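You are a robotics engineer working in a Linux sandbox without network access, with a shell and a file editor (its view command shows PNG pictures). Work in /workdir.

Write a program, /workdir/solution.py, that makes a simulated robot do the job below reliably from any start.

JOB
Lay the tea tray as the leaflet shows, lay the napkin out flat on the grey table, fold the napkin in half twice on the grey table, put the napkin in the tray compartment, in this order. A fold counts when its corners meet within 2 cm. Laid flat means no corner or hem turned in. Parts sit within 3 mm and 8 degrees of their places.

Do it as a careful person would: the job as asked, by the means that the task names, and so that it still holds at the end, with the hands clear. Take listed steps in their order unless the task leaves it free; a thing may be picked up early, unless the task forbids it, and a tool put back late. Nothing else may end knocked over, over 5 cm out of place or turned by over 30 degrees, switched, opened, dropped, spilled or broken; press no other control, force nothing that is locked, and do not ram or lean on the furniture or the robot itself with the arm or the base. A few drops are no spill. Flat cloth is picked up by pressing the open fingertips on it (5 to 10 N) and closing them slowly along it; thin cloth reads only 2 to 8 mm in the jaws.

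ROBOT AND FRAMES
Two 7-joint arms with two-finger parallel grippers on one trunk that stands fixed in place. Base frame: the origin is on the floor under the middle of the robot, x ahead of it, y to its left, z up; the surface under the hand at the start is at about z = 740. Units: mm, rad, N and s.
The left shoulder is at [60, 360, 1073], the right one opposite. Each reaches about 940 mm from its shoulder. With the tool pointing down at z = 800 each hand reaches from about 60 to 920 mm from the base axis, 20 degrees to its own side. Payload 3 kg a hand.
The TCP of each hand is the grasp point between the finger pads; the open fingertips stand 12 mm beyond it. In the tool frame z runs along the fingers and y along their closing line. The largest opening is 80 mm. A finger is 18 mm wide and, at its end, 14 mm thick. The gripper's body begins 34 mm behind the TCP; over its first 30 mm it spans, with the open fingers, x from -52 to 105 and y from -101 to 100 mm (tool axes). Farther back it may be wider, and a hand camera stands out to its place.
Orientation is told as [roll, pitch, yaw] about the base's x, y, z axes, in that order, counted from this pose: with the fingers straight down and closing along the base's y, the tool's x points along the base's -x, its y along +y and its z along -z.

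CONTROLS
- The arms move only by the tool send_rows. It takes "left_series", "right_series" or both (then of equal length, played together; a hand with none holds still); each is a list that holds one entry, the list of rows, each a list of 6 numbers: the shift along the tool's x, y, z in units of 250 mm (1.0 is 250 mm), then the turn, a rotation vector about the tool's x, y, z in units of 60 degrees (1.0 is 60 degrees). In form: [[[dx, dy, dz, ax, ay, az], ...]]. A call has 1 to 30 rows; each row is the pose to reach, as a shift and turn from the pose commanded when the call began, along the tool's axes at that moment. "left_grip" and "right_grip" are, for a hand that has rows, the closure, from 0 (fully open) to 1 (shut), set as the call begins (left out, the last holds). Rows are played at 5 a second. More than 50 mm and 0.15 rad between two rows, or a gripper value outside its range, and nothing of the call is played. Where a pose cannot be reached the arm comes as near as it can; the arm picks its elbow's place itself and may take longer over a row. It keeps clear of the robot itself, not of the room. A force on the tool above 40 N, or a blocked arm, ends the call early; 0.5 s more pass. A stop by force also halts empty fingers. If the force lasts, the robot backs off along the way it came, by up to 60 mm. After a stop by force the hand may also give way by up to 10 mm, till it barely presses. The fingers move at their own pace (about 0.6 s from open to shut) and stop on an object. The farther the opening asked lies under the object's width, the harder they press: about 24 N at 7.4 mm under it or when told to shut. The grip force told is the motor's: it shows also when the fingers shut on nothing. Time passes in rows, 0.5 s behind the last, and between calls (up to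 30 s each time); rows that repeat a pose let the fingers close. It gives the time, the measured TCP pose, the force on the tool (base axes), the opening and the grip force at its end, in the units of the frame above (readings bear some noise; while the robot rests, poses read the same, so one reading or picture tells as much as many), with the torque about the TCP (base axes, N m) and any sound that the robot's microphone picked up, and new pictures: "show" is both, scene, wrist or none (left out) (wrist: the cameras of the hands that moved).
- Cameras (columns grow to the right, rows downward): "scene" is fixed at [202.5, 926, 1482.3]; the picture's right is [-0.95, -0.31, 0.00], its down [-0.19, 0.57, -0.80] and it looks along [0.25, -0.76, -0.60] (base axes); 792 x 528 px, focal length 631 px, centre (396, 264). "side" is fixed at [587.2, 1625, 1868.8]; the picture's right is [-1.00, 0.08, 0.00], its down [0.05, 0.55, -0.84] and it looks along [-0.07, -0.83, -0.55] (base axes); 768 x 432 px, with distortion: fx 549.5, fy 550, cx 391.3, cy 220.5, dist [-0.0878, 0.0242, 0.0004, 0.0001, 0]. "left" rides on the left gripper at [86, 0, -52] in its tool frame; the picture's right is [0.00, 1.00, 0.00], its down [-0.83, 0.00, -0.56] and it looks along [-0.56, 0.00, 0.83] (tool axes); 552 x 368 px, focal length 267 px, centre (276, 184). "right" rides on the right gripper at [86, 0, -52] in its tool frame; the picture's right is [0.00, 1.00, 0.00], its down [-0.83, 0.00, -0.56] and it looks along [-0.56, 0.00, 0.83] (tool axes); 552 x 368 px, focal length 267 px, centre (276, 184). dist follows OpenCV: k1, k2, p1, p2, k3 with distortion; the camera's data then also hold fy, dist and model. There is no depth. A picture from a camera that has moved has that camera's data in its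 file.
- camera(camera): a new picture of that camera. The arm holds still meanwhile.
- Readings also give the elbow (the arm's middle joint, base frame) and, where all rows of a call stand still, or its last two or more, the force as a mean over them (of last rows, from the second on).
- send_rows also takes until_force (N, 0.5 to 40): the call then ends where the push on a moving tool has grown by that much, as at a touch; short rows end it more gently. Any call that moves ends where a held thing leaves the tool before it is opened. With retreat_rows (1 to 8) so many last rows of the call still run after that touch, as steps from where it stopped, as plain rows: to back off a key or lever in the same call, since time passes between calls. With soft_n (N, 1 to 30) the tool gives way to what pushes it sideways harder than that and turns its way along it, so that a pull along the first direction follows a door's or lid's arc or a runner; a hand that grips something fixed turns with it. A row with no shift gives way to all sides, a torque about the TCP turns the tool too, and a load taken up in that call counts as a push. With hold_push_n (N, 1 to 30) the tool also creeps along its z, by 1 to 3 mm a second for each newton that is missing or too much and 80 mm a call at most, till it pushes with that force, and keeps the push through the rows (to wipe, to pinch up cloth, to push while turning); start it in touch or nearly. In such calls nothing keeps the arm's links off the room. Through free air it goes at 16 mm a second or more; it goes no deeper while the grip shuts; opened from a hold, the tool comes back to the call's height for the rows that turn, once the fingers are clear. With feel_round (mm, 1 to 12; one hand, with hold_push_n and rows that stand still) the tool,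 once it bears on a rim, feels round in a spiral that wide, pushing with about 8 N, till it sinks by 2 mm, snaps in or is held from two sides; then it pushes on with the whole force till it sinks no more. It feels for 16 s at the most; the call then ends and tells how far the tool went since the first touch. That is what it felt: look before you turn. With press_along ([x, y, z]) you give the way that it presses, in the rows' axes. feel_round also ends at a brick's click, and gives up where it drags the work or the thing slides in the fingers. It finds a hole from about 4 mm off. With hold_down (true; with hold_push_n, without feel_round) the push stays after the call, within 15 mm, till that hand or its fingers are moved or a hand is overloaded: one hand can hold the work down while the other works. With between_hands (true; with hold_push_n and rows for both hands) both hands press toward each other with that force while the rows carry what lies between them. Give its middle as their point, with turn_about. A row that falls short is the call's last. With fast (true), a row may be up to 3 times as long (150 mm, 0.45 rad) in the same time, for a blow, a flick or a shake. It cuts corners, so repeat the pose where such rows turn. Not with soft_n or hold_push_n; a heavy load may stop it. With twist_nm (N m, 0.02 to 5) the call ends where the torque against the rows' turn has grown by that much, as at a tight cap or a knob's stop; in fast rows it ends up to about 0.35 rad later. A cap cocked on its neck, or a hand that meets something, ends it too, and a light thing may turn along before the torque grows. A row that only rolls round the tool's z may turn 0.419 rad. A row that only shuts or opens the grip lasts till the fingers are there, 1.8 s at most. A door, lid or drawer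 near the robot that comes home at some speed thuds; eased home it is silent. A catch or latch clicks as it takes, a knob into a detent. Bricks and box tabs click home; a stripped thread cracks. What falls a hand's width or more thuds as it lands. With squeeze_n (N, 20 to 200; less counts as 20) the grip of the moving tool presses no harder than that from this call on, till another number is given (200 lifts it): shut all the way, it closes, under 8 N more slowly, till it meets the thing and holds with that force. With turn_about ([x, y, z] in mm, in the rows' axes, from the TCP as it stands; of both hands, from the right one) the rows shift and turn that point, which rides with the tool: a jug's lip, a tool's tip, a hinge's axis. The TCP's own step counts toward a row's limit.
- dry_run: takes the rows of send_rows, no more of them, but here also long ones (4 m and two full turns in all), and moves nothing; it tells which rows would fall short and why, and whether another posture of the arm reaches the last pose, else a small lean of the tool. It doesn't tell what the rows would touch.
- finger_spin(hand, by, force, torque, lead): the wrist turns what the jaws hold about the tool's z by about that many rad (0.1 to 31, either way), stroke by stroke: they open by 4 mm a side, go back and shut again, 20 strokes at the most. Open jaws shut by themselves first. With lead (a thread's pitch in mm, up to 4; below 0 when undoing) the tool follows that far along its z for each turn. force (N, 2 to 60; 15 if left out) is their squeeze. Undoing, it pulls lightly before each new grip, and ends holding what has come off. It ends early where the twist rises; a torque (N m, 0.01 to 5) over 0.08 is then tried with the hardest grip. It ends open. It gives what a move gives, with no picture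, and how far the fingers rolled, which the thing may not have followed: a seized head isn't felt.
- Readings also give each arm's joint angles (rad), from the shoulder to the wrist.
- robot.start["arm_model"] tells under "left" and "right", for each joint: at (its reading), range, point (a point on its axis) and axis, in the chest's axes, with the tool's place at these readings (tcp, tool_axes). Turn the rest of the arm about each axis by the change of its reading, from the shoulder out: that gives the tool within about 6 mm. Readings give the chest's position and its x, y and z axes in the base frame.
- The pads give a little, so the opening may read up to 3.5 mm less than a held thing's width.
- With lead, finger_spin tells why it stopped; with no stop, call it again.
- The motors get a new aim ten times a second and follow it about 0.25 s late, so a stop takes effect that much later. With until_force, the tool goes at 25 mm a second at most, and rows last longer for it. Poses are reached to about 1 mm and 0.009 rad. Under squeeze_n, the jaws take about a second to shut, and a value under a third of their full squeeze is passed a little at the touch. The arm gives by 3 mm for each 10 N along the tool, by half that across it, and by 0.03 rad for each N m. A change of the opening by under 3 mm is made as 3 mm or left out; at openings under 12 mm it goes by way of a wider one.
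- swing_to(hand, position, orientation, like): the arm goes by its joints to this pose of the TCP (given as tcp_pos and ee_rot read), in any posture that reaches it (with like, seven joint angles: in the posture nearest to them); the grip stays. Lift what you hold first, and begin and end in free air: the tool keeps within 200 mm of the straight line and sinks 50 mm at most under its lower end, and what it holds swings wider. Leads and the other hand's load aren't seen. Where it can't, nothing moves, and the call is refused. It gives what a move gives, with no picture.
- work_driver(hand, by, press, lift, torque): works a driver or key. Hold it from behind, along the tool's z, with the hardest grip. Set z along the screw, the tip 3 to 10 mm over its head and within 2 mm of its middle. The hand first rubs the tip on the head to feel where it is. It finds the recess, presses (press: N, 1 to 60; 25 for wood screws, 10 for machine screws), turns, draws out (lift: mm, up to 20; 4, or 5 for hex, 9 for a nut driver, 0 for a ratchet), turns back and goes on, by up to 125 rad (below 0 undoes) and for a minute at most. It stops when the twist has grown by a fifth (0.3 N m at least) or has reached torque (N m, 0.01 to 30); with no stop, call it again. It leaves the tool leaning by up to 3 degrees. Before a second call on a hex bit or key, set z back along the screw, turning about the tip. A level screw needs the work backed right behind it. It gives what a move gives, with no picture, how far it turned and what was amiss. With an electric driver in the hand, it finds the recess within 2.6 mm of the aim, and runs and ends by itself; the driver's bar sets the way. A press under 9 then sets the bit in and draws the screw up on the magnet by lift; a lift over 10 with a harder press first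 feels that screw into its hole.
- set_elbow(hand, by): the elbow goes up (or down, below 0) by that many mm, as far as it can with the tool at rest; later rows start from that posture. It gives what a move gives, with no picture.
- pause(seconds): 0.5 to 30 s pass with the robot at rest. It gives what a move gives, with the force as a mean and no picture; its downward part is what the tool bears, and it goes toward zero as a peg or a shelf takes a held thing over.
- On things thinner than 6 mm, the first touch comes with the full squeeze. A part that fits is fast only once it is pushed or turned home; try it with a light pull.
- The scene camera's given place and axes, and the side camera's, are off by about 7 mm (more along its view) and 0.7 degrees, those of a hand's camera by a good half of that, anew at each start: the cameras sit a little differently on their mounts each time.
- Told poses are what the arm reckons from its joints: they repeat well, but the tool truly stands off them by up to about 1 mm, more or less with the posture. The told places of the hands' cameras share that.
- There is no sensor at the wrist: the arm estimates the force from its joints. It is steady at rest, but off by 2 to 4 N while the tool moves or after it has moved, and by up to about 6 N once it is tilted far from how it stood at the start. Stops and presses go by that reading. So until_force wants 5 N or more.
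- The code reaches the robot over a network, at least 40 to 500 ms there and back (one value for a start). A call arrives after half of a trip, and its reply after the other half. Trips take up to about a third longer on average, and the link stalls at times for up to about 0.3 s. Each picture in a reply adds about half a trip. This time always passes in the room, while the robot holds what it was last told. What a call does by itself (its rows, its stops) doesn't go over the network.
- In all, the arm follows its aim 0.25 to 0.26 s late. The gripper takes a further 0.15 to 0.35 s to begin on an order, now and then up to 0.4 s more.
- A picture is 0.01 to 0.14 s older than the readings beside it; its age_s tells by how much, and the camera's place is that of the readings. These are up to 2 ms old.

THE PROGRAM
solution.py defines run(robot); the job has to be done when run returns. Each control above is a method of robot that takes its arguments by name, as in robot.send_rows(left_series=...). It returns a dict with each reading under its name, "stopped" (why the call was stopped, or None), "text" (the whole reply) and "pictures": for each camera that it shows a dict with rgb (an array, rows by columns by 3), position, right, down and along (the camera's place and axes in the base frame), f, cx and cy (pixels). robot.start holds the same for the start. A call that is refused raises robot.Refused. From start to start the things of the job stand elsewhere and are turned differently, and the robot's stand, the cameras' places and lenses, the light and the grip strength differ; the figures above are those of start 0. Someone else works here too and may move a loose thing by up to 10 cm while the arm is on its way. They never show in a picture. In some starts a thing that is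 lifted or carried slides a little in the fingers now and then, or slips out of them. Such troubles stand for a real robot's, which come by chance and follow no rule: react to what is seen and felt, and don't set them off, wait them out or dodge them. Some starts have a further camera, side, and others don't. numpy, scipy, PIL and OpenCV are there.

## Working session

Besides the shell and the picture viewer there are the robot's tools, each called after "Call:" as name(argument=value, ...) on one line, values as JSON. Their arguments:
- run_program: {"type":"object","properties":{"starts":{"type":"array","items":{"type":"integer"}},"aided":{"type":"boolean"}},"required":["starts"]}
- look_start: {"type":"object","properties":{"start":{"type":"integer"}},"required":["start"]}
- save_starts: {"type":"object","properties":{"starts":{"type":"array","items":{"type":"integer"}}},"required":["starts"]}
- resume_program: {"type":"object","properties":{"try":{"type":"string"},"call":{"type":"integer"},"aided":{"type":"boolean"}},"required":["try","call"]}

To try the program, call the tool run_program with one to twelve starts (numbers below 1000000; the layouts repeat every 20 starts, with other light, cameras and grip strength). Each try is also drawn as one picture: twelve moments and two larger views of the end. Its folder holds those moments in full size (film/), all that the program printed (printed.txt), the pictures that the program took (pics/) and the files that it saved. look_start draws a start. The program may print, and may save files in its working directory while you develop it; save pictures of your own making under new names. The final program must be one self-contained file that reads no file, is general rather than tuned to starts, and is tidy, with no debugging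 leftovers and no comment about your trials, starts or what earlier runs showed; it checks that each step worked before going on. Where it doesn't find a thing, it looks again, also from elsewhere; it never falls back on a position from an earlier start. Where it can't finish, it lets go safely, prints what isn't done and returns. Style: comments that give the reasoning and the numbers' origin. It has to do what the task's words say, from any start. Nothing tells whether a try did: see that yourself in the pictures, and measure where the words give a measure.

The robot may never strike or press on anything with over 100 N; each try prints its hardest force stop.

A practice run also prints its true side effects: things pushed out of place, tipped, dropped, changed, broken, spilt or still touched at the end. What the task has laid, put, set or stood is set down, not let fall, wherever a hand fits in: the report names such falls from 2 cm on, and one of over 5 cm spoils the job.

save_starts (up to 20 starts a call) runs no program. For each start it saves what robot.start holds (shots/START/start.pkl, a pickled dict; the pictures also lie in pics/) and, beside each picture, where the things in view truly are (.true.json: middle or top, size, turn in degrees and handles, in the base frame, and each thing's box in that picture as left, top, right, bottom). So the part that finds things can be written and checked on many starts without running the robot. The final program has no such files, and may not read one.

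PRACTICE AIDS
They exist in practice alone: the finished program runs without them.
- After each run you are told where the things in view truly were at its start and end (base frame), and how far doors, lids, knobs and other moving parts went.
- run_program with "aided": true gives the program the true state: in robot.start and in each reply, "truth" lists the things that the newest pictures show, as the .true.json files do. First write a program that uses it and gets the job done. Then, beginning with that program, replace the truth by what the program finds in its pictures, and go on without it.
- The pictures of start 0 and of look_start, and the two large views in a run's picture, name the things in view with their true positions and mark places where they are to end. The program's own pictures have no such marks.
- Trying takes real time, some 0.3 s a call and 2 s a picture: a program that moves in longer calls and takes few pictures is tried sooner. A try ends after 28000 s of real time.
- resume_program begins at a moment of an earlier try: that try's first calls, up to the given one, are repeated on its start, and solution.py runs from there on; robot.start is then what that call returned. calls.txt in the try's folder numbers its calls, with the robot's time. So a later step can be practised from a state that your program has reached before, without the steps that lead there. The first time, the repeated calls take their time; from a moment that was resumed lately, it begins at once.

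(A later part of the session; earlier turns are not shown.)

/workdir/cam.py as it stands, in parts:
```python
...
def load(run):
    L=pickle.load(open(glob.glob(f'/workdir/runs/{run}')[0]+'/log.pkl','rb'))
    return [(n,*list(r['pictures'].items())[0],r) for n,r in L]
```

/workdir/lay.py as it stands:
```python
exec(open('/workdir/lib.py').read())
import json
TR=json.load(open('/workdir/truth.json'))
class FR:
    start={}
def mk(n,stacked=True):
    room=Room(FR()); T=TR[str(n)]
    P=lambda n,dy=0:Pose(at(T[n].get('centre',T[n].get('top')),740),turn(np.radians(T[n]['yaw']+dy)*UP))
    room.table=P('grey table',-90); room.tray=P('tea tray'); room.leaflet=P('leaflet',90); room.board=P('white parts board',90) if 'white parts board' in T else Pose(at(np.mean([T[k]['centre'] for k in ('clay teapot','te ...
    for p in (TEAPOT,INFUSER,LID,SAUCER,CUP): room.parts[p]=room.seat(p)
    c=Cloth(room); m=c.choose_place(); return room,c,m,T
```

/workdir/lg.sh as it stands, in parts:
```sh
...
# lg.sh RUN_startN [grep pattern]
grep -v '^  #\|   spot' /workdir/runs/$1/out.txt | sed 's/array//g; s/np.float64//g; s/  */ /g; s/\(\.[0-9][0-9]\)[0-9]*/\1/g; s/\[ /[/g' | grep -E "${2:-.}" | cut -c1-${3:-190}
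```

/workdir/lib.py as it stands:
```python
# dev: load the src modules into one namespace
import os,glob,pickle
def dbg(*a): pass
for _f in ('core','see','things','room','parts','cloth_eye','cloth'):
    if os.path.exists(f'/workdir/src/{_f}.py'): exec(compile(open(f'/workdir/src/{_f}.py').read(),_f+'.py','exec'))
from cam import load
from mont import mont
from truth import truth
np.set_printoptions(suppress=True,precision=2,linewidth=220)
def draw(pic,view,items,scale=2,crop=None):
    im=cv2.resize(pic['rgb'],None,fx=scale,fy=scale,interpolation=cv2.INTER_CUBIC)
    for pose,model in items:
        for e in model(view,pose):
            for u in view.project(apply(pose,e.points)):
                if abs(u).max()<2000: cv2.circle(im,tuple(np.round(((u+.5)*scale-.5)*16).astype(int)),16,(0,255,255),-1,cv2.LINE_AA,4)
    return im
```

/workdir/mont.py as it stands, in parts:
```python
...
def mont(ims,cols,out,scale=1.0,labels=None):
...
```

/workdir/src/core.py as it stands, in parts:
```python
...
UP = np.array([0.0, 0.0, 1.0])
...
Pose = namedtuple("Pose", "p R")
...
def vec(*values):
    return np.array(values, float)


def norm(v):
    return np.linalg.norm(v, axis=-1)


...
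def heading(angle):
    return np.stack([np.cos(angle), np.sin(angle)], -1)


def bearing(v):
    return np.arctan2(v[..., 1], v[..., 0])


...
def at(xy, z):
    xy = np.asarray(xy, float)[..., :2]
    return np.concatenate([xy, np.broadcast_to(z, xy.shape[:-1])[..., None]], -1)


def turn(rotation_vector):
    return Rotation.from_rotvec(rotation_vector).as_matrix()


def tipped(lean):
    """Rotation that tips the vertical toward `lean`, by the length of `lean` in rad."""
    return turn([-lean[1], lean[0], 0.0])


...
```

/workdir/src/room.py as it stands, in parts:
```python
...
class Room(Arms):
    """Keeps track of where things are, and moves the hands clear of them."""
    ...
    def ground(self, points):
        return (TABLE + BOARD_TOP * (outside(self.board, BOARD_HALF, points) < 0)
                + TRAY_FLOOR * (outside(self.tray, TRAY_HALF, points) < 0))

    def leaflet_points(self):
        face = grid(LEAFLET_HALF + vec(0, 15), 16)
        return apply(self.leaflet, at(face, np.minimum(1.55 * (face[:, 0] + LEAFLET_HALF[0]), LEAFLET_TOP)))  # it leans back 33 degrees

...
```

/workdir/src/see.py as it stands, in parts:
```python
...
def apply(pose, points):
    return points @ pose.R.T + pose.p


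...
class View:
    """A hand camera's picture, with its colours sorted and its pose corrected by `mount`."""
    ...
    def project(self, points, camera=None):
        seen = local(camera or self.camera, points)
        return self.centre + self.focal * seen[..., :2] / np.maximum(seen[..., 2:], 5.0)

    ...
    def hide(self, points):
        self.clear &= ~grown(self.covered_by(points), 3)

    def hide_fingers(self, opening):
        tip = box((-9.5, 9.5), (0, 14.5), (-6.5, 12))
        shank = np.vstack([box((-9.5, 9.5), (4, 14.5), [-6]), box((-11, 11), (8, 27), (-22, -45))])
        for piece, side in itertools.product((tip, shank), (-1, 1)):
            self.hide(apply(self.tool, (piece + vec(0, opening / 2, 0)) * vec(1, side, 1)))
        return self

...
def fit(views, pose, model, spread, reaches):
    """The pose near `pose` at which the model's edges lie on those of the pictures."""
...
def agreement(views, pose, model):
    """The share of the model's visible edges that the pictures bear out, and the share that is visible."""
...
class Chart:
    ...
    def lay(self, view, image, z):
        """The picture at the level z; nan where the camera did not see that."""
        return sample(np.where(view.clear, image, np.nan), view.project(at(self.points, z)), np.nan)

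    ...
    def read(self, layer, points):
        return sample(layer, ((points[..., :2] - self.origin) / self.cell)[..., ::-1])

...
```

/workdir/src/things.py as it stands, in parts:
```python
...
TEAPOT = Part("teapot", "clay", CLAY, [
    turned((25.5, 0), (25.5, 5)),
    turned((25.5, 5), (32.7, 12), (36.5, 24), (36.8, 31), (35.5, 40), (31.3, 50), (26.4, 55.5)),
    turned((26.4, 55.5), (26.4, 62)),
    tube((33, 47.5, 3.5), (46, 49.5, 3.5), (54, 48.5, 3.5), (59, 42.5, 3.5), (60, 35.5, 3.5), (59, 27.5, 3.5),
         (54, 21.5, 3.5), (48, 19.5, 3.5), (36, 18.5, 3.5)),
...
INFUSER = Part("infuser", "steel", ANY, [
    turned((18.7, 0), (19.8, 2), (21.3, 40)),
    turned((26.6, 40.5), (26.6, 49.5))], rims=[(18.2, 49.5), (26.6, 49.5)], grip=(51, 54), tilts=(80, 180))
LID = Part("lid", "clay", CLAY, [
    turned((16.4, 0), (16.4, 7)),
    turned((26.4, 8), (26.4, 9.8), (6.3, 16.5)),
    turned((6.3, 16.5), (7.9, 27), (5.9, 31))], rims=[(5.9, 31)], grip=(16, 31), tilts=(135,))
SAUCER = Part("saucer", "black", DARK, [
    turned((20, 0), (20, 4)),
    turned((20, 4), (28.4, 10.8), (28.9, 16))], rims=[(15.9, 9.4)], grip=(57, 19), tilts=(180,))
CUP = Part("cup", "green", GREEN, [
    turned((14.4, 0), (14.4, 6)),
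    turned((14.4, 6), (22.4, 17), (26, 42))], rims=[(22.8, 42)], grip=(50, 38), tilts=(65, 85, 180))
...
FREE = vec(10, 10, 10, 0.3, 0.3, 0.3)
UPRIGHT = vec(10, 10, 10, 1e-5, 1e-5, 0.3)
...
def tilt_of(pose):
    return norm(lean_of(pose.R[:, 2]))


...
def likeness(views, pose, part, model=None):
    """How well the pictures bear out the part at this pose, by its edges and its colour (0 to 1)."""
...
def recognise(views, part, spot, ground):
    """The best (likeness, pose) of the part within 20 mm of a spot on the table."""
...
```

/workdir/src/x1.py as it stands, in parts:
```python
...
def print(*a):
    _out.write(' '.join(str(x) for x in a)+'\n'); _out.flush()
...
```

View /workdir/v/a.jpg

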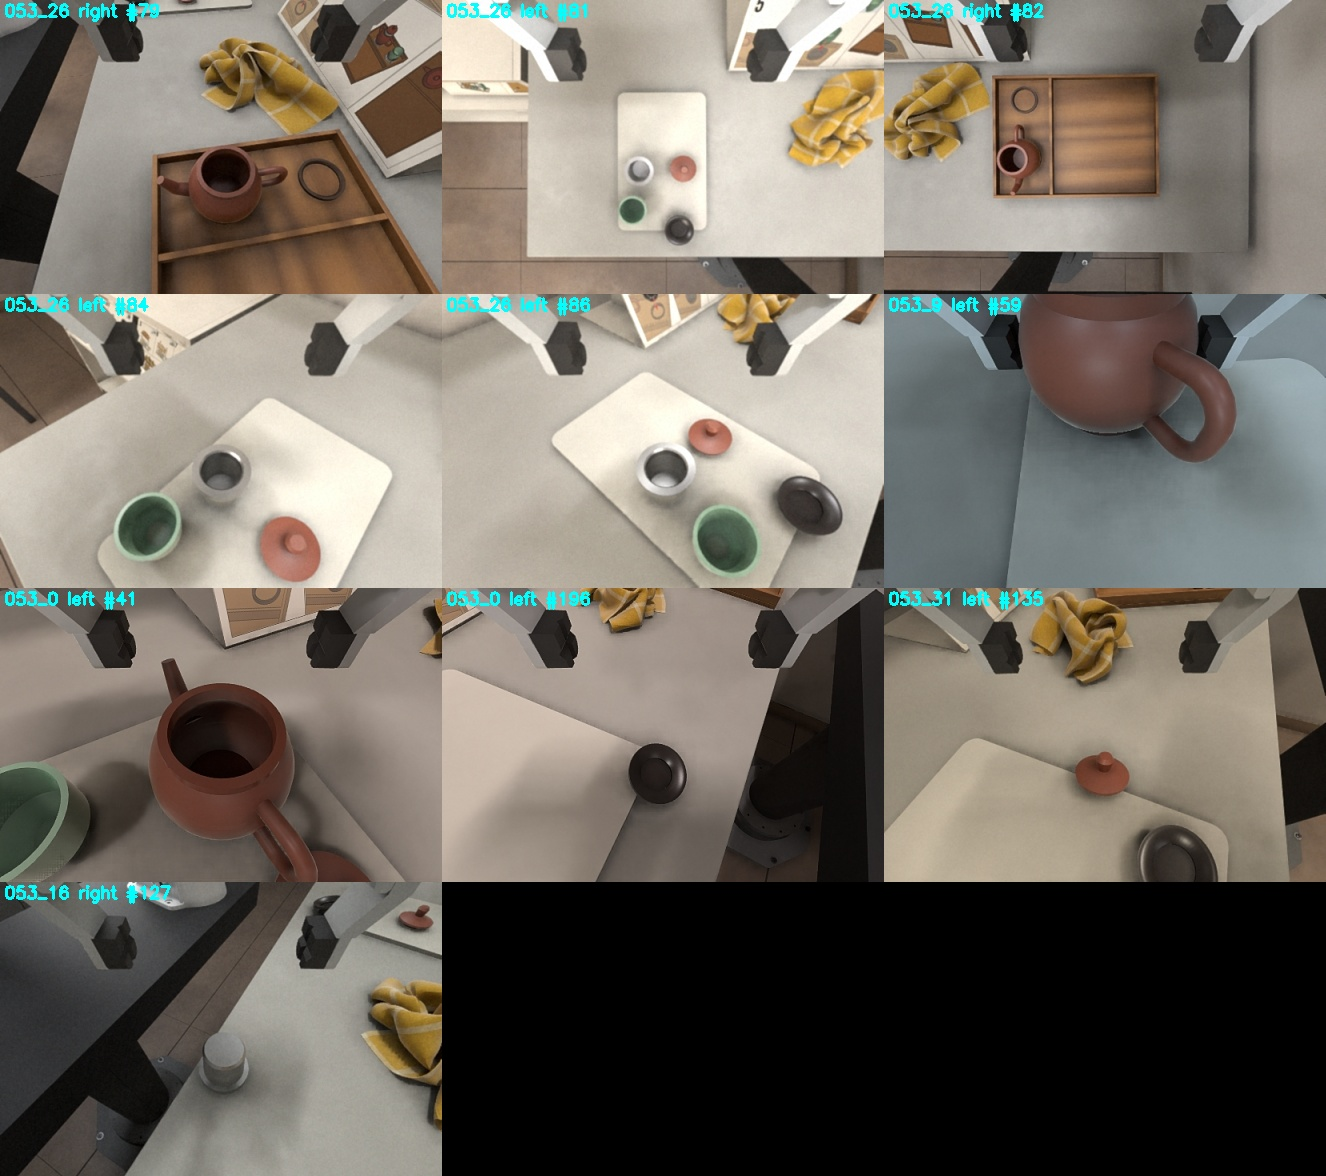

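```bash
cd /workdir; ls runs | sed 's/_start.*//' | uniq -c | awk '{printf "%s:%s ",$2,$1}'; echo; du -sh runs; df -h /workdir | tail -1; cat > rp.py <<'E'
exec(open('/workdir/lay.py').read())
import re
NAMES={TEAPOT:'clay teapot',INFUSER:'tea infuser',LID:'teapot lid',SAUCER:'cup saucer',CUP:'tea cup'}
PARTS={p.name:p for p in NAMES}
class Rp:
    def __init__(s,run,n):
        s.d=f'/workdir/runs/{run}_start{n}'; s.out=open(s.d+'/out.txt').read()
        s.L={int(a.split()[0][1:]):b for a,b in pickle.load(open(s.d+'/log.pkl','rb'))}
        room=s.room=Room(FR()); T=s.T=TR[str(n%20)]
        P=lambda n,dy=0:Pose(at(T[n].get('centre',T[n].get('top')),740),turn(np.radians(T[n]['yaw']+dy)*UP))
        room.table=P('grey table',-90); room.tray=P('tea tray'); room.leaflet=P('leaflet',90)
        if 'white parts board' not in T: T['white parts board']=next(t for r in s.L.values() for t in r['truth'] or [] if t['name']=='white parts board')
        room.board=P('white parts board',90)
        for l in s.out.split('\n'):
            if l.startswith('MOUNT'): room.mount[l.split()[1]]=vec(*re.search(r'\[(.*?)\]',l).group(1).split())/[1,1,1,57,57,57]
    def view(s,k):
        (h,p),=s.L[k]['pictures'].items(); v=View(p,s.room.mount[h]).hide_fingers(s.L[k]['state'][h+'_width']); v.hide(s.room.leaflet_points()); return v
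    def truth(s,k,name):
        for j in sorted(s.L,reverse=True):
            if j<=k:
                for t in s.L[j]['truth'] or []:
                    if t['name']==name: return t
    def events(s,word):
        cams=[]
        for l in s.out.split('\n'):
            if ' camera ' in l: cams.append(int(l.split()[0][1:]))
            if l.startswith(word): yield l,list(cams)
E
cat > /tmp/t4.py <<'E'
exec(open('/workdir/rp.py').read())
for n,k,part in ((0,196,SAUCER),(31,135,LID),(26,86,INFUSER)):
    r=Rp('053',n); ks=[j for j in sorted(r.L) if j<=k][-2:]; views=[r.view(j) for j in ks]; t=r.truth(k,NAMES[part]); c=vec(*t['centre']); print(n,t)
    res=[]
    for b in np.arange(0,6.28,.52) if t['tilt'] else [0]:
        R=tipped(np.radians(t['tilt'])*heading(b)); g=Pose(c-R@part.middle,R)
        p=fit(views,g,part.edges,FREE,(7,4,3,2)); pts=apply(p,part.points)
        res.append((likeness(views,p,part),agreement(views,p,part.edges),apply(p,part.middle)-c,np.degrees(tilt_of(p)),np.degrees(bearing(p.R[:,2])),np.min(pts[:,2]-r.room.ground(pts))))
    for x in sorted(res,key=first)[-3:]: print('  ',x)
    s,p=recognise(views,part,c[:2],r.room.ground); print('recog',s,apply(p,part.middle)-c,np.degrees(tilt_of(p)))
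E
python3 /tmp/t4.py | sed 's/np.float64//g;s/array//g;s/\(\.[0-9][0-9]\)[0-9]*/\1/g'; grep -h "FOUND saucer" runs/053_start0/out.txt | head -3;  grep -h "FOUND lid" runs/053_start3[15]/out.txt | head -3
```

```text
002:1 003:1 004:3 005:1 006:1 007:1 008:1 009:1 010:1 011:1 012:1 013:1 014:1 015:1 016:12 017:1 018:1 019:1 020:1 021:1 022:1 023:1 024:6 025:6 026:6 027:1 028:6 029:6 030:6 031:1 032:6 033:6 034:1 035:1 036:1 037:1 038:1 039:1 040:1 041:1 042:1 043:1 044:6 045:1 046:1 047:1 048:1 049:1 050:1 051:1 052:1 053:12 
4.9G	runs
/dev/vda        252G  6.6G   75G   9% /
0 {'name': 'cup saucer', 'centre': [372.0, 362.0, 754.0], 'size': [57.0, 57.0, 16.0], 'yaw': -96.0, 'tilt': 17, 'foot_top_z': [736.0, 771.0]}
   ((0.84), ((0.84), (1.0)), ([ 0.81, -0.29, -0.04]), (16.58), (-175.02), (0.27))
   ((0.84), ((0.84), (1.0)), ([ 0.8 , -0.26, -0.05]), (16.48), (-173.90), (0.30))
   ((0.84), ((0.84), (1.0)), ([ 0.8 , -0.26, -0.05]), (16.53), (-173.94), (0.31))
recog 0.85 [ 0.81 -0.28 -0.03] 16.65
31 {'name': 'teapot lid', 'centre': [458.0, 317.0, 761.0], 'size': [53.0, 53.0, 31.0], 'yaw': -103.0, 'tilt': 24, 'foot_top_z': [734.0, 787.0]}
   ((0.88), ((0.88), (1.0)), ([2.24, 0.47, 0.21]), (23.08), (-90.89), (0.53))
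   ((0.88), ((0.88), (1.0)), ([2.26, 0.46, 0.16]), (23.12), (-90.99), (0.47))
   ((0.88), ((0.88), (1.0)), ([2.24, 0.46, 0.16]), (23.10), (-90.87), (0.46))
recog 0.88 [2.26 0.44 0.11] 23.33
26 {'name': 'tea infuser', 'centre': [468.0, 464.0, 773.0], 'size': [51.0, 51.0, 50.0], 'yaw': -90.0, 'tilt': 0, 'foot_top_z': [748.0, 798.0]}
   ((0.68), ((0.68), (1.0)), ([1.65, 0.22, 0.51]), (0.08), (-178.89), (0.73))
recog 0.66 [1.58 0.25 0.6 ] 8.53e-07
FOUND saucer 0.915 @[367 361 759] err[-5.2 -1.1  5. ] t164.4/18
FOUND lid 0.744 @[459 317 752] err[ 0.9  0.4 -9.1] t125.8/24
FOUND lid 0.744 @[518 351 748] err[ -0.4   5.6 -13. ] t151.7/27
```

```bash
cd /workdir; F='s/np.float64//g;s/array//g;s/\(\.[0-9][0-9]\)[0-9]*/\1/g;s/  */ /g;s/ rt[0-9]*//'; sed -n '/^  #228 /,/^  #262 /p' runs/053_start28/out.txt | grep -v "camera\|swing" | sed "$F" | cut -c1-170; echo; grep -B9 -A0 "does not go into" runs/053_start5/out.txt | grep -v "camera\|swing" | sed "$F" | cut -c1-170; echo; grep -B12 "not where the fingers" runs/053_start26/out.txt | grep -v "swing" | sed "$F" | cut -c1-170
```

```text
TRAY 0.58 @[ 465 -320 740] err[1. 0.] y-2.8/-3
 #232 send_rows {'right_grip': 0.0} R[544.5,-219.9,895.9][-0.0,-0.0,1.38] w80.1 F[1.5,0.2,-0.8] t405.8 
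 spot saucer [ 541.3 -216.5] 0.68
 spot saucer [ 586.3 -216.5] 0.68
 spot saucer [556.3 -72.5] 0.68
 spot saucer [ 544.3 -261.5] 0.68
INSPECT right saucer 0.68 @[ 544 -219 755] err[ 0.4 0.9 -0.6] t9.6/0
PLAN saucer right None 5.74 ((0.49), ([-0.2, -0. ]), (0.58))
 #234 send_rows {'right_grip': 0.0} R[523.6,-223.7,879.4][-0.05,-0.16,0.5] w80.1 F[-0.2,0.2,0.0] t415.6 cpu6.5
NEAR 50 0.58 [-1.8 -1.3 0.7]
 #236 send_rows {'right_grip': 0.11} R[534.0,-221.0,815.7][-0.04,-0.16,0.5] w71.0 F[0.9,0.0,-0.5] t417.8 
NEAR 0 0.57 [-3.5 -1.7 1.2]
 #238 send_rows {'until_force': 8} R[543.2,-219.7,766.4][-0.04,-0.16,0.49] w71.0 F[0.8,0.1,0.2] t421.4 
NEAR 0 0.44 [ 0.9 0.4 -0.5]
 #240 send_rows {'right_grip': 1.0} R[543.3,-219.7,766.4][-0.04,-0.16,0.49] w56.3 F[0.78,0.13,0.2] t424.3 
 #241 send_rows R[543.4,-220.1,806.4][-0.04,-0.16,0.49] w56.3 F[0.9,0.8,-0.3] t425.8 
HELD saucer [92.] slid [-0.2 -0.2 -0.6] @[ 544 -219 795] err[ 0. 0.8 -0.6] t0.5/0
 #243 send_rows R[542.7,-220.2,881.3][-0.04,-0.16,0.54] w56.3 F[0.5,0.0,-0.4] t428.4 
HELD saucer [30.6 40.3 39.9 6.8 61.4 21.7] slid [-1.6 -1.2 11.3] @[ 547 -219 860] err[ 3.1 0.9 -11.1] t25.9/0
AIM ((0.96), (0.41)) [-1.7 -0. -0. ] @[ 463 -320 740] err[-0.6 0. ] y-2.8/-3
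 #245 send_rows R[530.5,-225.3,788.8][-0.01,-0.61,0.53] w56.3 F[0.5,-0.3,-0.1] t433.0 
 #246 send_rows {'until_force': 6} R[530.8,-225.7,779.6][-0.01,-0.61,0.53] w56.3 F[1.4,-0.3,1.5] t435.1 stopped in row 6 (right hand): the force on the tool changed by as
DOWN saucer [ 0.4 -0.1 6.5] merit 3.22
 #247 send_rows R[530.1,-225.5,808.6][-0.01,-0.61,0.53] w56.3 F[0.9,0.3,0.7] t436.3 
FAILED it does not go into its seat
HELD saucer [0. 0. 0. 0. 0. 0.] slid [-0. 0. 0.] @[ 542 -220 791] err[ 6.7 3.3 -8.8] t0.3/26
 #249 send_rows R[677.4,-380.9,805.0][-0.01,-0.61,0.07] w56.3 F[0.4,-0.2,0.0] t440.1 
HELD saucer [36.9 36.4 41.9 49.8 81.1] slid [ 8.7 1.4 -9.1] @[ 678 -380 790] err[-5.3 0. -5.9] t21.9/26
 #251 send_rows R[680.8,-382.4,798.6][-0.04,-0.78,0.07] w56.3 F[-1.4,0.6,0.5] t443.2 stopped in row 3 (right hand): the force on the tool passed its limit at 62 N (the re
 #252 send_rows {'until_force': 6} R[679.1,-383.1,796.4][-0.06,-0.78,0.08] w56.3 F[-0.1,0.4,0.4] t444.6 stopped in row 3 (right hand): the force on the tool changed by as
DOWN saucer [-9. -1. 34.3] merit -inf
 #253 send_rows {'right_grip': 0.19} R[679.3,-383.0,796.5][-0.06,-0.78,0.08] w63.3 F[-0.04,0.47,0.18] t446.2 
 #254 send_rows R[626.7,-382.7,849.3][-0.06,-0.78,0.08] w63.3 F[1.0,0.1,-0.4] t447.9 
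 #255 send_rows {'right_grip': 0.0} R[626.5,-382.8,889.9][-0.06,-0.78,0.08] w79.4 F[-1.0,-0.2,0.3] t449.4 
TRAY 0.78 @[ 466 -318 740] err[0.9 0.8] y-3.5/-3
 spot saucer [ 726. -373.] 0.83
FOUND saucer 0.83 @[ 733 -377 755] err[ 2.9 -1.4 6.8] t178.3/0
 #261 send_rows {'right_grip': 0.0} R[732.6,-377.3,894.7][-0.0,-0.0,1.08] w79.4 F[1.0,0.6,-0.4] t462.0 

HELD infuser [69.3] slid [ 1.7 -0.3 -1.6] @[306 74 805] err[ 0.2 -1.2 0.8] t1.5/0
 #119 send_rows R[502.5,-373.4,937.4][-0.01,-0.08,0.75] w51.5 F[-1.1,2.2,-0.5] t220.5 
HELD infuser [33.5 36.8 24.4 14.1 14.3 39.8] slid [-7.2 -0.4 -5.2] @[ 508 -369 915] err[5.5 3.7 5.7] t25.1/2
AIM ((0.92), (1.0)) [-1.1 0.2 0. ] @[ 504 -372 779] err[ 0.6 -0.1 -0.4] y161.6/162 t0.0/0
 #121 send_rows R[505.6,-369.2,870.0][-0.02,0.35,0.74] w51.5 F[1.0,-0.4,-0.3] t223.1 
 #122 send_rows {'until_force': 6} R[506.0,-368.7,860.5][-0.02,0.35,0.74] w51.5 F[0.8,-0.3,-0.9] t225.2 stopped in row 7 (right hand): the force on the tool changed by as
DOWN infuser [ 1.5 1.3 42.8] merit 4.43
 #123 send_rows R[504.1,-370.1,889.2][-0.02,0.36,0.75] w51.5 F[0.3,1.1,0.3] t226.4 
FAILED it does not go into its seat

 #219 camera {'camera': 'right'} 
 #220 send_rows {'right_grip': 0.0} R[354.9,170.0,888.7][0.0,-0.01,2.16] w79.7 F[1.3,0.3,0.0] t340.8 
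 #221 camera {'camera': 'right'} 
INSPECT right saucer 0.88 @[354 170 747] err[-0.1 -0.2 -0.7] t0.0/0
PLAN saucer right None 7.28 ((1.78), ([-0., -0.]), (0.06))
 #222 send_rows {'right_grip': 0.0} R[353.4,169.7,873.5][0.0,0.0,1.78] w79.7 F[3.3,-0.1,0.1] t343.2 
 #223 camera {'camera': 'right'} 
NEAR 50 0.96 [-0.1 -0.5 0.5]
 #224 send_rows {'right_grip': 0.11} R[354.3,169.6,807.9][0.0,-0.0,1.79] w70.7 F[0.2,0.6,-0.2] t344.9 
 #225 camera {'camera': 'right'} 
NEAR 0 0.76 [ -1.7 10.6 -10.9]
 #226 send_rows R[353.7,170.4,873.1][-0.01,-0.0,1.78] w70.7 F[2.9,0.9,0.1] t346.8 
FAILED it is not where the fingers came to take it
--
 #233 camera {'camera': 'right'} 
 #234 send_rows {'right_grip': 0.0} R[353.6,169.9,887.4][-0.0,0.0,2.16] w79.7 F[2.3,-0.7,-0.9] t360.5 
 #235 camera {'camera': 'right'} 
INSPECT right saucer 0.85 @[354 170 747] err[-0.1 -0.3 -0.7] t0.0/0
PLAN saucer right None 7.28 ((1.79), ([-0., -0.]), (0.05))
 #236 send_rows {'right_grip': 0.0} R[354.8,169.3,873.5][0.0,0.0,1.8] w79.7 F[1.3,-0.9,0.3] t362.9 
 #237 camera {'camera': 'right'} 
NEAR 50 0.95 [ 0.1 -0.5 0. ]
 #238 send_rows {'right_grip': 0.11} R[353.8,170.8,808.2][0.0,0.0,1.79] w70.7 F[1.2,-1.3,0.5] t364.6 
 #239 camera {'camera': 'right'} 
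NEAR 0 0.77 [ -1.7 10.5 -10.9]
 #240 send_rows R[353.7,168.9,873.5][0.0,-0.0,1.79] w70.7 F[2.4,-0.3,-1.2] t366.3 
FAILED it is not where the fingers came to take it
```

```bash
cd /workdir; F='s/np.float64//g;s/array//g;s/\(\.[0-9][0-9]\)[0-9]*/\1/g;s/  */ /g;s/ rt[0-9]*//;s/runs.//;s/_start/_/;s/.out.txt//;s/@\[[^]]*\]//g'; grep -c HELD runs/053_*/out.txt | awk -F: '{s+=$2} END{print s}'; grep HELD runs/016_*/out.txt runs/053_*/out.txt | sed "$F" | python3 -c "
import sys,re,numpy as np
for l in sys.stdin:
    a=[np.array(x.split(),float) for x in re.findall(r'\[(.*?)\]',l)]
    if len(a)>2 and (len(a[0])>1 or np.linalg.norm(a[1])>4 or np.linalg.norm(a[2])>3): print(l.strip())
"; echo; grep CHECK runs/053_*/out.txt | sed "$F" | cut -c1-170
```

```text
164
053_0:HELD infuser [30.6 30.1 16.8 28.3 9.9 21.2] slid [ 0.2 -0.1 0.4]  err[ 0. -0.2 -0.2] t1.7/0
053_12:HELD teapot [90.6] slid [-1.1 0.2 -0.2]  err[-0.7 2.9 1.2] y92.9/92 t1.2/0
053_12:HELD teapot [49.7 79.2] slid [ 0.6 -1.4 -3.7]  err[1.5 4.2 5.4] y-2.8/-5 t1.9/1
053_12:HELD infuser [42.5 42.4 28.7 42.5 17. 7.9] slid [-0.8 -0.7 1. ]  err[-0.2 2.8 1.7] t79.0/81
053_12:HELD infuser [43.7 43.7 43.5 41.6 25.3 14.5] slid [-0.1 -0. 0.1]  err[0.7 3.2 0.8] t0.3/2
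053_12:HELD infuser [29.5 29.3 21.6 27.2 12. 22.5] slid [-0.2 -0.1 -0.2]  err[ 0.1 -0.4 -0.5] t1.3/1
053_12:HELD lid [96.7] slid [ 0.3 0.4 -0.9]  err[-1.3 3.4 1.5] t0.6/1
053_12:HELD lid [95.2] slid [ 0.3 -0.1 -0.1]  err[0.3 3.9 1.2] t0.3/0
053_12:HELD saucer [23.2 80.8] slid [-0.2 0.1 8.9]  err[-0.3 -0.3 0. ] t0.6/0
053_16:HELD infuser [56.3 56.2 56. 51.3 28.5 19.4] slid [-1.5 -0.7 -1.6]  err[-1. 0. 2.2] t78.9/80
053_16:HELD infuser [49.9 51.2 51.7 48.1 24.6 13.1] slid [2.5 0.2 4.3]  err[-2.1 -1.7 0.6] t0.4/1
053_21:HELD infuser [31.4 31.4 15.7 22.8 13.7 23.6] slid [ 0.1 -0. -0.1]  err[-0.4 -0.6 -0.1] t0.5/2
053_26:HELD teapot [90.3] slid [ 2.3 -0.1 -1.6]  err[ 2.1 -2.2 1.8] y132.7/130 t1.0/0
053_26:HELD infuser [32.2 32.2 26.7 26.8 0.4 9.7] slid [ 0.2 0.1 -0.1]  err[-0.1 -0.6 -0.8] t0.2/2
053_28:HELD infuser [59.4 53.6 54.2 47.5 46.8 43.8] slid [ 0.3 0.8 -0.8]  err[-0.2 0. 0.1] t0.1/0
053_28:HELD infuser [41.8 40. 31.5 37.6 20.1 36. ] slid [0.3 0.1 0.3]  err[-0. 0.2 -0. ] t1.5/0
053_28:HELD saucer [30.6 40.3 39.9 6.8 61.4 21.7] slid [-1.6 -1.2 11.3]  err[ 3.1 0.9 -11.1] t25.9/0
053_28:HELD saucer [0. 0. 0. 0. 0. 0.] slid [-0. 0. 0.]  err[ 6.7 3.3 -8.8] t0.3/26
053_28:HELD saucer [36.9 36.4 41.9 49.8 81.1] slid [ 8.7 1.4 -9.1]  err[-5.3 0. -5.9] t21.9/26
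053_30:HELD teapot [70.3] slid [ 0.1 -0.2 0. ]  err[1.2 2.7 1.4] y-70.4/-70 t0.5/2
053_30:HELD teapot [46.6 79.2] slid [-0.5 0.1 8.9]  err[-0.2 0.8 -3. ] y-110.5/-111 t1.1/2
053_30:HELD infuser [23.3 21.8 15.4 14.4 5.5 20.5] slid [ 0.5 -0.2 -0.4]  err[-0.2 -0. -0.3] t0.5/1
053_30:HELD lid [90.5] slid [ 0.5 -0.2 -0.2]  err[0.9 2.5 1.5] t1.9/1
053_31:HELD infuser [56.7 57.8 46.8 51.5 29.3 38.4] slid [ 0. -0. -0.]  err[-0.6 -0.2 0.2] t0.5/0
053_35:HELD teapot [97.2] slid [ 0.1 -0. 1.6]  err[0.4 3. 1.2] y-46.7/-45 t1.5/2
053_35:HELD infuser [41.2 41.2 37. 39.5 22.6 29.4] slid [ 0.1 -0.1 -0. ]  err[-0.6 -1. -0.9] t0.1/1
053_5:HELD teapot [56.8 78.9] slid [ 0.9 0.1 -1.5]  err[-0.7 -1.2 0.3] y70.5/71 t0.3/0
053_5:HELD infuser [33.5 36.8 24.4 14.1 14.3 39.8] slid [-7.2 -0.4 -5.2]  err[5.5 3.7 5.7] t25.1/2
053_5:HELD infuser [ 8.1 15.3 23. 15.8 61.8 12.8] slid [8.8 0.7 4.9]  err[ 0.3 -0.6 0.2] t29.2/31
053_5:HELD infuser [59.7 59.7 54.2 46.7 43.6 22.1] slid [-0.4 0. 0.3]  err[-0.1 -0.1 -0.2] t0.3/1
053_5:HELD infuser [52.2 52.2 42.6 57.7 25.1 35.2] slid [ 2.5 -0.3 -0.4]  err[-0.8 1.7 0.2] t8.0/0
053_5:HELD infuser [57.5 57.9 39.7 46.4 15.2 31.9] slid [ 0.1 0.1 -0. ]  err[-1.3 -2.2 1. ] t0.8/8
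053_5:HELD lid [85.1] slid [-0. -0.2 -0.7]  err[-2. 2.3 1.2] t1.3/0
053_5:HELD lid [85.4] slid [-0.1 -0.1 0. ]  err[-1.8 3.2 0.5] t0.6/1
053_7:HELD teapot [92.6] slid [-0.4 -0.8 -0.6]  err[-0.1 2.7 1.7] y74.4/75 t0.4/0
053_7:HELD teapot [79.8] slid [ 0.3 0.7 -1.3]  err[-2.9 -1.1 0.6] y2.9/0 t0.2/1
053_7:HELD infuser [64.1 64.2 49.5 63.7 43.2 39.6] slid [-0.2 0.1 -1.1]  err[ 0.1 -0.8 -0.1] t1.8/0
053_7:HELD infuser [24.8 24.8 24.4 26.2 11.6 23.2] slid [ 2. -0. -0.1]  err[ 0.4 -2.3 -0.7] t6.5/2
053_7:HELD cup [89.7] slid [ 1. 0.3 -1.5]  err[-1.4 1.1 2.7] t1.5/0
053_7:HELD cup [90.3] slid [-0. 0. -0.1]  err[0. 2.6 2. ] t0.6/2
053_7:HELD cup [82.6] slid [ 1.2 0.1 -1.3]  err[-2.4 -1.8 1.5] t0.8/0

053_0:CHECK teapot 0.93 0.93  err[-0.6 -0.4 -0.2] y-89.3/-90 t0.3/0  err[-0.5 -0.3 -0.2] y-89.3/-90 t0.0/0 seat [ 0.7 0. -0.2] True
053_0:CHECK infuser 0.51 0.5  err[-0. 1. 0.4] t2.1/0  err[-0.2 0.2 0.4] t0.0/0 seat [-0.3 0.2 0.9] True
053_0:CHECK lid 0.84 0.84  err[-0.2 -0.6 1.4] t0.6/0  err[-0.2 -0.6 1.4] t0.0/0 seat [-0.2 -0.2 0.2] True
053_12:CHECK teapot 0.97 0.98  err[ 0.1 -0.7 -0.2] y-53.1/-53 t0.2/0  err[ 0.1 -0.6 -0.2] y-53.1/-53 t0.0/0 seat [-1.4 0.3 -0.2] True
053_12:CHECK infuser 0.56 0.54  err[ 0.3 0.3 -0.2] t1.5/0  err[ 0.2 -0.3 -0. ] t0.0/0 seat [ 0.6 -0.5 0.4] True
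053_12:CHECK lid 0.90 0.91  err[ 0.4 -0.4 0.7] t0.8/0  err[ 0.4 -0.4 0.8] t0.0/0 seat [ 0.9 -0.5 0. ] True
053_12:CHECK saucer 0.72 0.67  err[ 0.5 -0.1 -0.6] t5.1/0  err[ 0.4 -0.2 -0.1] t0.0/0 seat [-0.1 -0.3 -0.1] True
053_12:CHECK cup 0.86 0.89  err[ 0.2 0.2 -0.1] t1.4/0  err[-0.3 -0. 0.1] t0.0/0 seat [0.7 0.9 0.2] True
053_16:CHECK teapot 0.93 0.93  err[-0.7 0.3 -0.1] y-82.2/-82 t0.3/0  err[-0.7 0.2 -0. ] y-82.3/-82 t0.0/0 seat [-0.9 0.8 -0. ] True
053_21:CHECK teapot 0.98 0.98  err[-1. 0.1 -0. ] y-25.7/-25 t0.2/0  err[-1. 0.1 -0. ] y-25.7/-25 t0.0/0 seat [-1. 1.1 -0. ] True
053_21:CHECK infuser 0.50 0.49  err[ 0. 0.6 -0.3] t0.5/0  err[-0. 0.4 -0.3] t0.0/0 seat [-0.8 1. 0. ] True
053_21:CHECK lid 0.82 0.82  err[-0.1 -0.1 0.4] t0.5/0  err[-0.1 -0.1 0.5] t0.0/0 seat [-0.4 0.3 0. ] True
053_26:CHECK teapot 0.95 0.95  err[-0.7 0.2 -0.4] y-1.4/-1 t0.4/0  err[-0.5 0.1 -0.5] y-1.4/-1 t0.0/0 seat [ 1.6 0.9 -0.5] True
053_26:CHECK infuser 0.46 0.45  err[-0.2 0.8 -0.9] t1.0/0  err[-0.4 0.4 -0.8] t0.0/0 seat [ 0.2 1.3 -0. ] True
053_26:CHECK lid 0.88 0.89  err[-0.4 0.7 -0.1] t0.9/0  err[-0.4 0.6 0. ] t0.0/0 seat [-0.8 -0.2 0. ] True
053_26:CHECK saucer 0.63 0.54  err[-0.5 0.1 -1.1] t12.5/0  err[-0.4 0.2 -0.4] t0.0/0 seat [ 0. 1.4 -0.4] True
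053_26:CHECK cup 0.9 0.61  err[-0.4 1.1 -1.2] t9.2/7  err[ 0.5 1.5 -3.8] t0.0/7 seat [-2.2 2. 1.5] False
053_26:CHECK cup 0.93 0.89  err[-1.2 0.3 0. ] t0.9/0  err[-0.9 0.3 -0.1] t0.0/0 seat [-1.5 0.2 0.3] True
053_26:CHECK lid 0.85 0.85  err[-0.3 0.8 -0.3] t1.2/0  err[-0.2 0.8 -0.4] t0.0/0 seat [ 2.6 -0. -0.4] False
053_26:CHECK cup 0.91 0.87  err[-1.1 0.2 -0. ] t1.2/0  err[-0.7 0.2 -0.2] t0.0/0 seat [-2. 0.4 0.2] True
053_28:CHECK teapot 0.93 0.93  err[-0.1 0.3 -0.1] y0.4/0 t0.2/0  err[-0.1 0.3 -0.1] y0.3/0 t0.0/0 seat [ 1.7 0. -0.1] True
053_28:CHECK infuser 0.53 0.53  err[ 0.6 1.1 -0.6] t1.3/0  err[ 0.1 0.8 -0.5] t0.0/0 seat [ 0.3 1.5 -0.1] True
053_28:CHECK lid 0.83 0.83  err[0.4 0.3 0.9] t0.3/0  err[0.4 0.3 0.8] t0.0/0 seat [-0.2 1.6 0.5] True
053_28:CHECK saucer 0.67 0.56  err[ 0.3 0.5 -0.3] t10.8/0  err[0.3 0.4 0.3] t0.0/0 seat [ 2.2 0.7 -0.2] False
053_28:CHECK saucer 0.64 0.65  err[0.5 0.6 0.2] t3.6/0  err[0.3 0.5 0.5] t0.0/0 seat [-0.3 -0.4 0.5] True
053_28:CHECK cup 0.90 0.91  err[-0.3 0.9 0.3] t0.6/0  err[-0.2 0.7 0.3] t0.0/0 seat [-0.7 0. -0.2] True
053_28:CHECK lid 0.88 0.88  err[0.5 0.3 0.5] t0.4/0  err[0.5 0.3 0.4] t0.0/0 seat [-0.3 -1. 0.1] True
053_28:CHECK cup 0.91 0.89  err[-0.7 1. 0.7] t1.4/0  err[-0.4 0.7 0.6] t0.0/0 seat [-0.7 0.2 0.1] True
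053_30:CHECK teapot 0.98 0.98  err[-0.7 0.9 -0.1] y-109.9/-110 t0.4/0  err[-0.6 0.9 -0.1] y-109.9/-110 t0.0/0 seat [ 1.3 -0.6 -0.1] True
053_30:CHECK infuser 0.52 0.51  err[-0.6 1.1 -0.3] t1.4/0  err[-0.8 0.5 -0.1] t0.0/0 seat [-0.6 -0.7 0.2] True
053_30:CHECK lid 0.86 0.86  err[ 0.1 -0.2 0.5] t0.8/0  err[ 0.1 -0.2 0.5] t0.0/0 seat [-0.9 0.4 -0.1] True
053_31:CHECK teapot 0.94 0.96  err[-0.5 -0.2 -0.3] y118.0/118 t0.5/0  err[-0.3 -0.2 -0.2] y117.9/118 t0.0/0 seat [ 0.7 -0.2 -0.2] True
053_31:CHECK infuser 0.61 0.59  err[-0.7 1.7 -0. ] t1.9/0  err[-1.3 1.2 0.2] t0.0/0 seat [1. 0.5 0.6] True
053_35:CHECK teapot 0.97 0.98  err[-0.4 -1.2 -0.4] y26.5/26 t0.2/0  err[-0.4 -1.3 -0.4] y26.5/26 t0.0/0 seat [-1. 1. -0.4] True
053_35:CHECK infuser 0.58 0.56  err[ 0.3 -0.8 -0.4] t0.9/0  err[ 0. -1.1 -0.3] t0.0/0 seat [0.5 0.1 0.4] True
053_5:CHECK teapot 0.94 0.94  err[ 0.5 0. -0.4] y161.8/162 t0.3/0  err[ 0.6 0. -0.4] y161.7/162 t0.0/0 seat [ 0.4 -0.3 -0.4] True
053_5:CHECK infuser 0.63 0.60  err[ 0.5 -0.4 0.5] t1.5/0  err[-0. -0.6 0.8] t0.0/0 seat [-0.5 -0.9 1.4] True
053_5:CHECK lid 0.97 0.96  err[ 0. -0.5 1.1] t0.9/0  err[-0.1 -0.5 1.4] t0.0/0 seat [-0.8 0.3 -0.2] True
053_7:CHECK teapot 0.97 0.97  err[-0.7 -0. -0.6] y-2.7/-3 t0.3/0  err[-0.7 -0.1 -0.6] y-2.7/-3 t0.0/0 seat [ 1.5 0.6 -0.6] True
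053_7:CHECK infuser 0.48 0.46  err[-0.7 0. 0.3] t1.2/0  err[-0.7 -0.4 0.4] t0.0/0 seat [-0. 1.6 1.2] True
053_7:CHECK lid 0.72 0.72  err[-1. -1. 0.6] t0.8/0  err[-1. -1.1 0.7] t0.0/0 seat [-0.3 0.3 -0.4] True
053_7:CHECK saucer 0.53 0.55  err[-0.4 -1.1 0.4] t9.3/0  err[-0.6 -1.2 0. ] t0.0/0 seat [-0.4 0.2 0. ] True
053_7:CHECK cup 0.83 0.81  err[-0.9 -0.2 -0.7] t1.6/0  err[-0.7 -0.7 -0.7] t0.0/0 seat [-0.7 -1.1 -0.7] True
053_7:CHECK lid 0.75 0.75  err[-0.8 -0.7 -0.5] t0.9/0  err[-0.9 -0.8 -0.2] t0.0/0 seat [-0.9 -0.2 -1.3] True
053_7:CHECK cup 0.83 0.81  err[-0.9 -0.2 -0.7] t1.8/0  err[-0.7 -0.8 -0.7] t0.0/0 seat [-0.4 -1.2 -0.7] True
```

```bash
cd /workdir; cat > /tmp/t5.py <<'E'
exec(open('/workdir/rp.py').read())
D=[]
for n in (0,5,7,12,21,26,28,30,31,35):
    r=Rp('053',n)
    for word,k in (('CHECK',2),('HELD',1),('INSPECT',2)):
        for l,cams in r.events(word):
            part=next(PARTS[w] for w in l.split() if w in PARTS); t=r.truth(cams[-1],NAMES[part])
            if part in (INFUSER,SAUCER) and t['tilt']<3:
                D.append((n,word,part.name,[(r.L[j]['pictures'],r.L[j]['state'],r.room.mount) for j in cams[-k:]],vec(*t['centre'])))
pickle.dump(D,open('/tmp/D.pkl','wb')); print(len(D))
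E
python3 /tmp/t5.py; cat > /tmp/t6.py <<'E'
exec(open('/workdir/rp.py').read())
D=pickle.load(open('/tmp/D.pkl','rb'))
def mv(x):
    (h,p),=x[0].items(); return View(p,x[2][h]).hide_fingers(x[1][h+'_width'])
if __name__=='__main__':
  ims=[];lab=[]
  for name,word,sel in (('infuser','CHECK',(0,2,4,5)),('infuser','HELD',(2,3,9,15)),('saucer','CHECK',(0,1,2,3))):
    E=[d for d in D if d[1:3]==(word,name)]
    for i in sel:
        n,_,_,X,c=E[i]; part=PARTS[name]; V=[mv(x) for x in X]; m=part.seated_edges if word=='CHECK' else part.edges
        p=fit(V,Pose(c-part.middle,np.eye(3)),m,UPRIGHT,(4,3,2)); v=V[0]; s=3 if word=='CHECK' else 1
        im=draw(v.picture,v,[(p,m)],s); u=(v.project(c)*s).astype(int); im=np.pad(im,((200,200),(200,200),(0,0)))[u[1]+40:u[1]+360,u[0]+40:u[0]+360]
        ims.append(np.ascontiguousarray(im[::-1,::-1])); lab.append('%d %s %.2f'%(n,word,likeness(V,p,part,m)))
  mont(ims,4,'v/a.jpg',1,lab)
E
python3 /tmp/t6.py
```

```text
113
```

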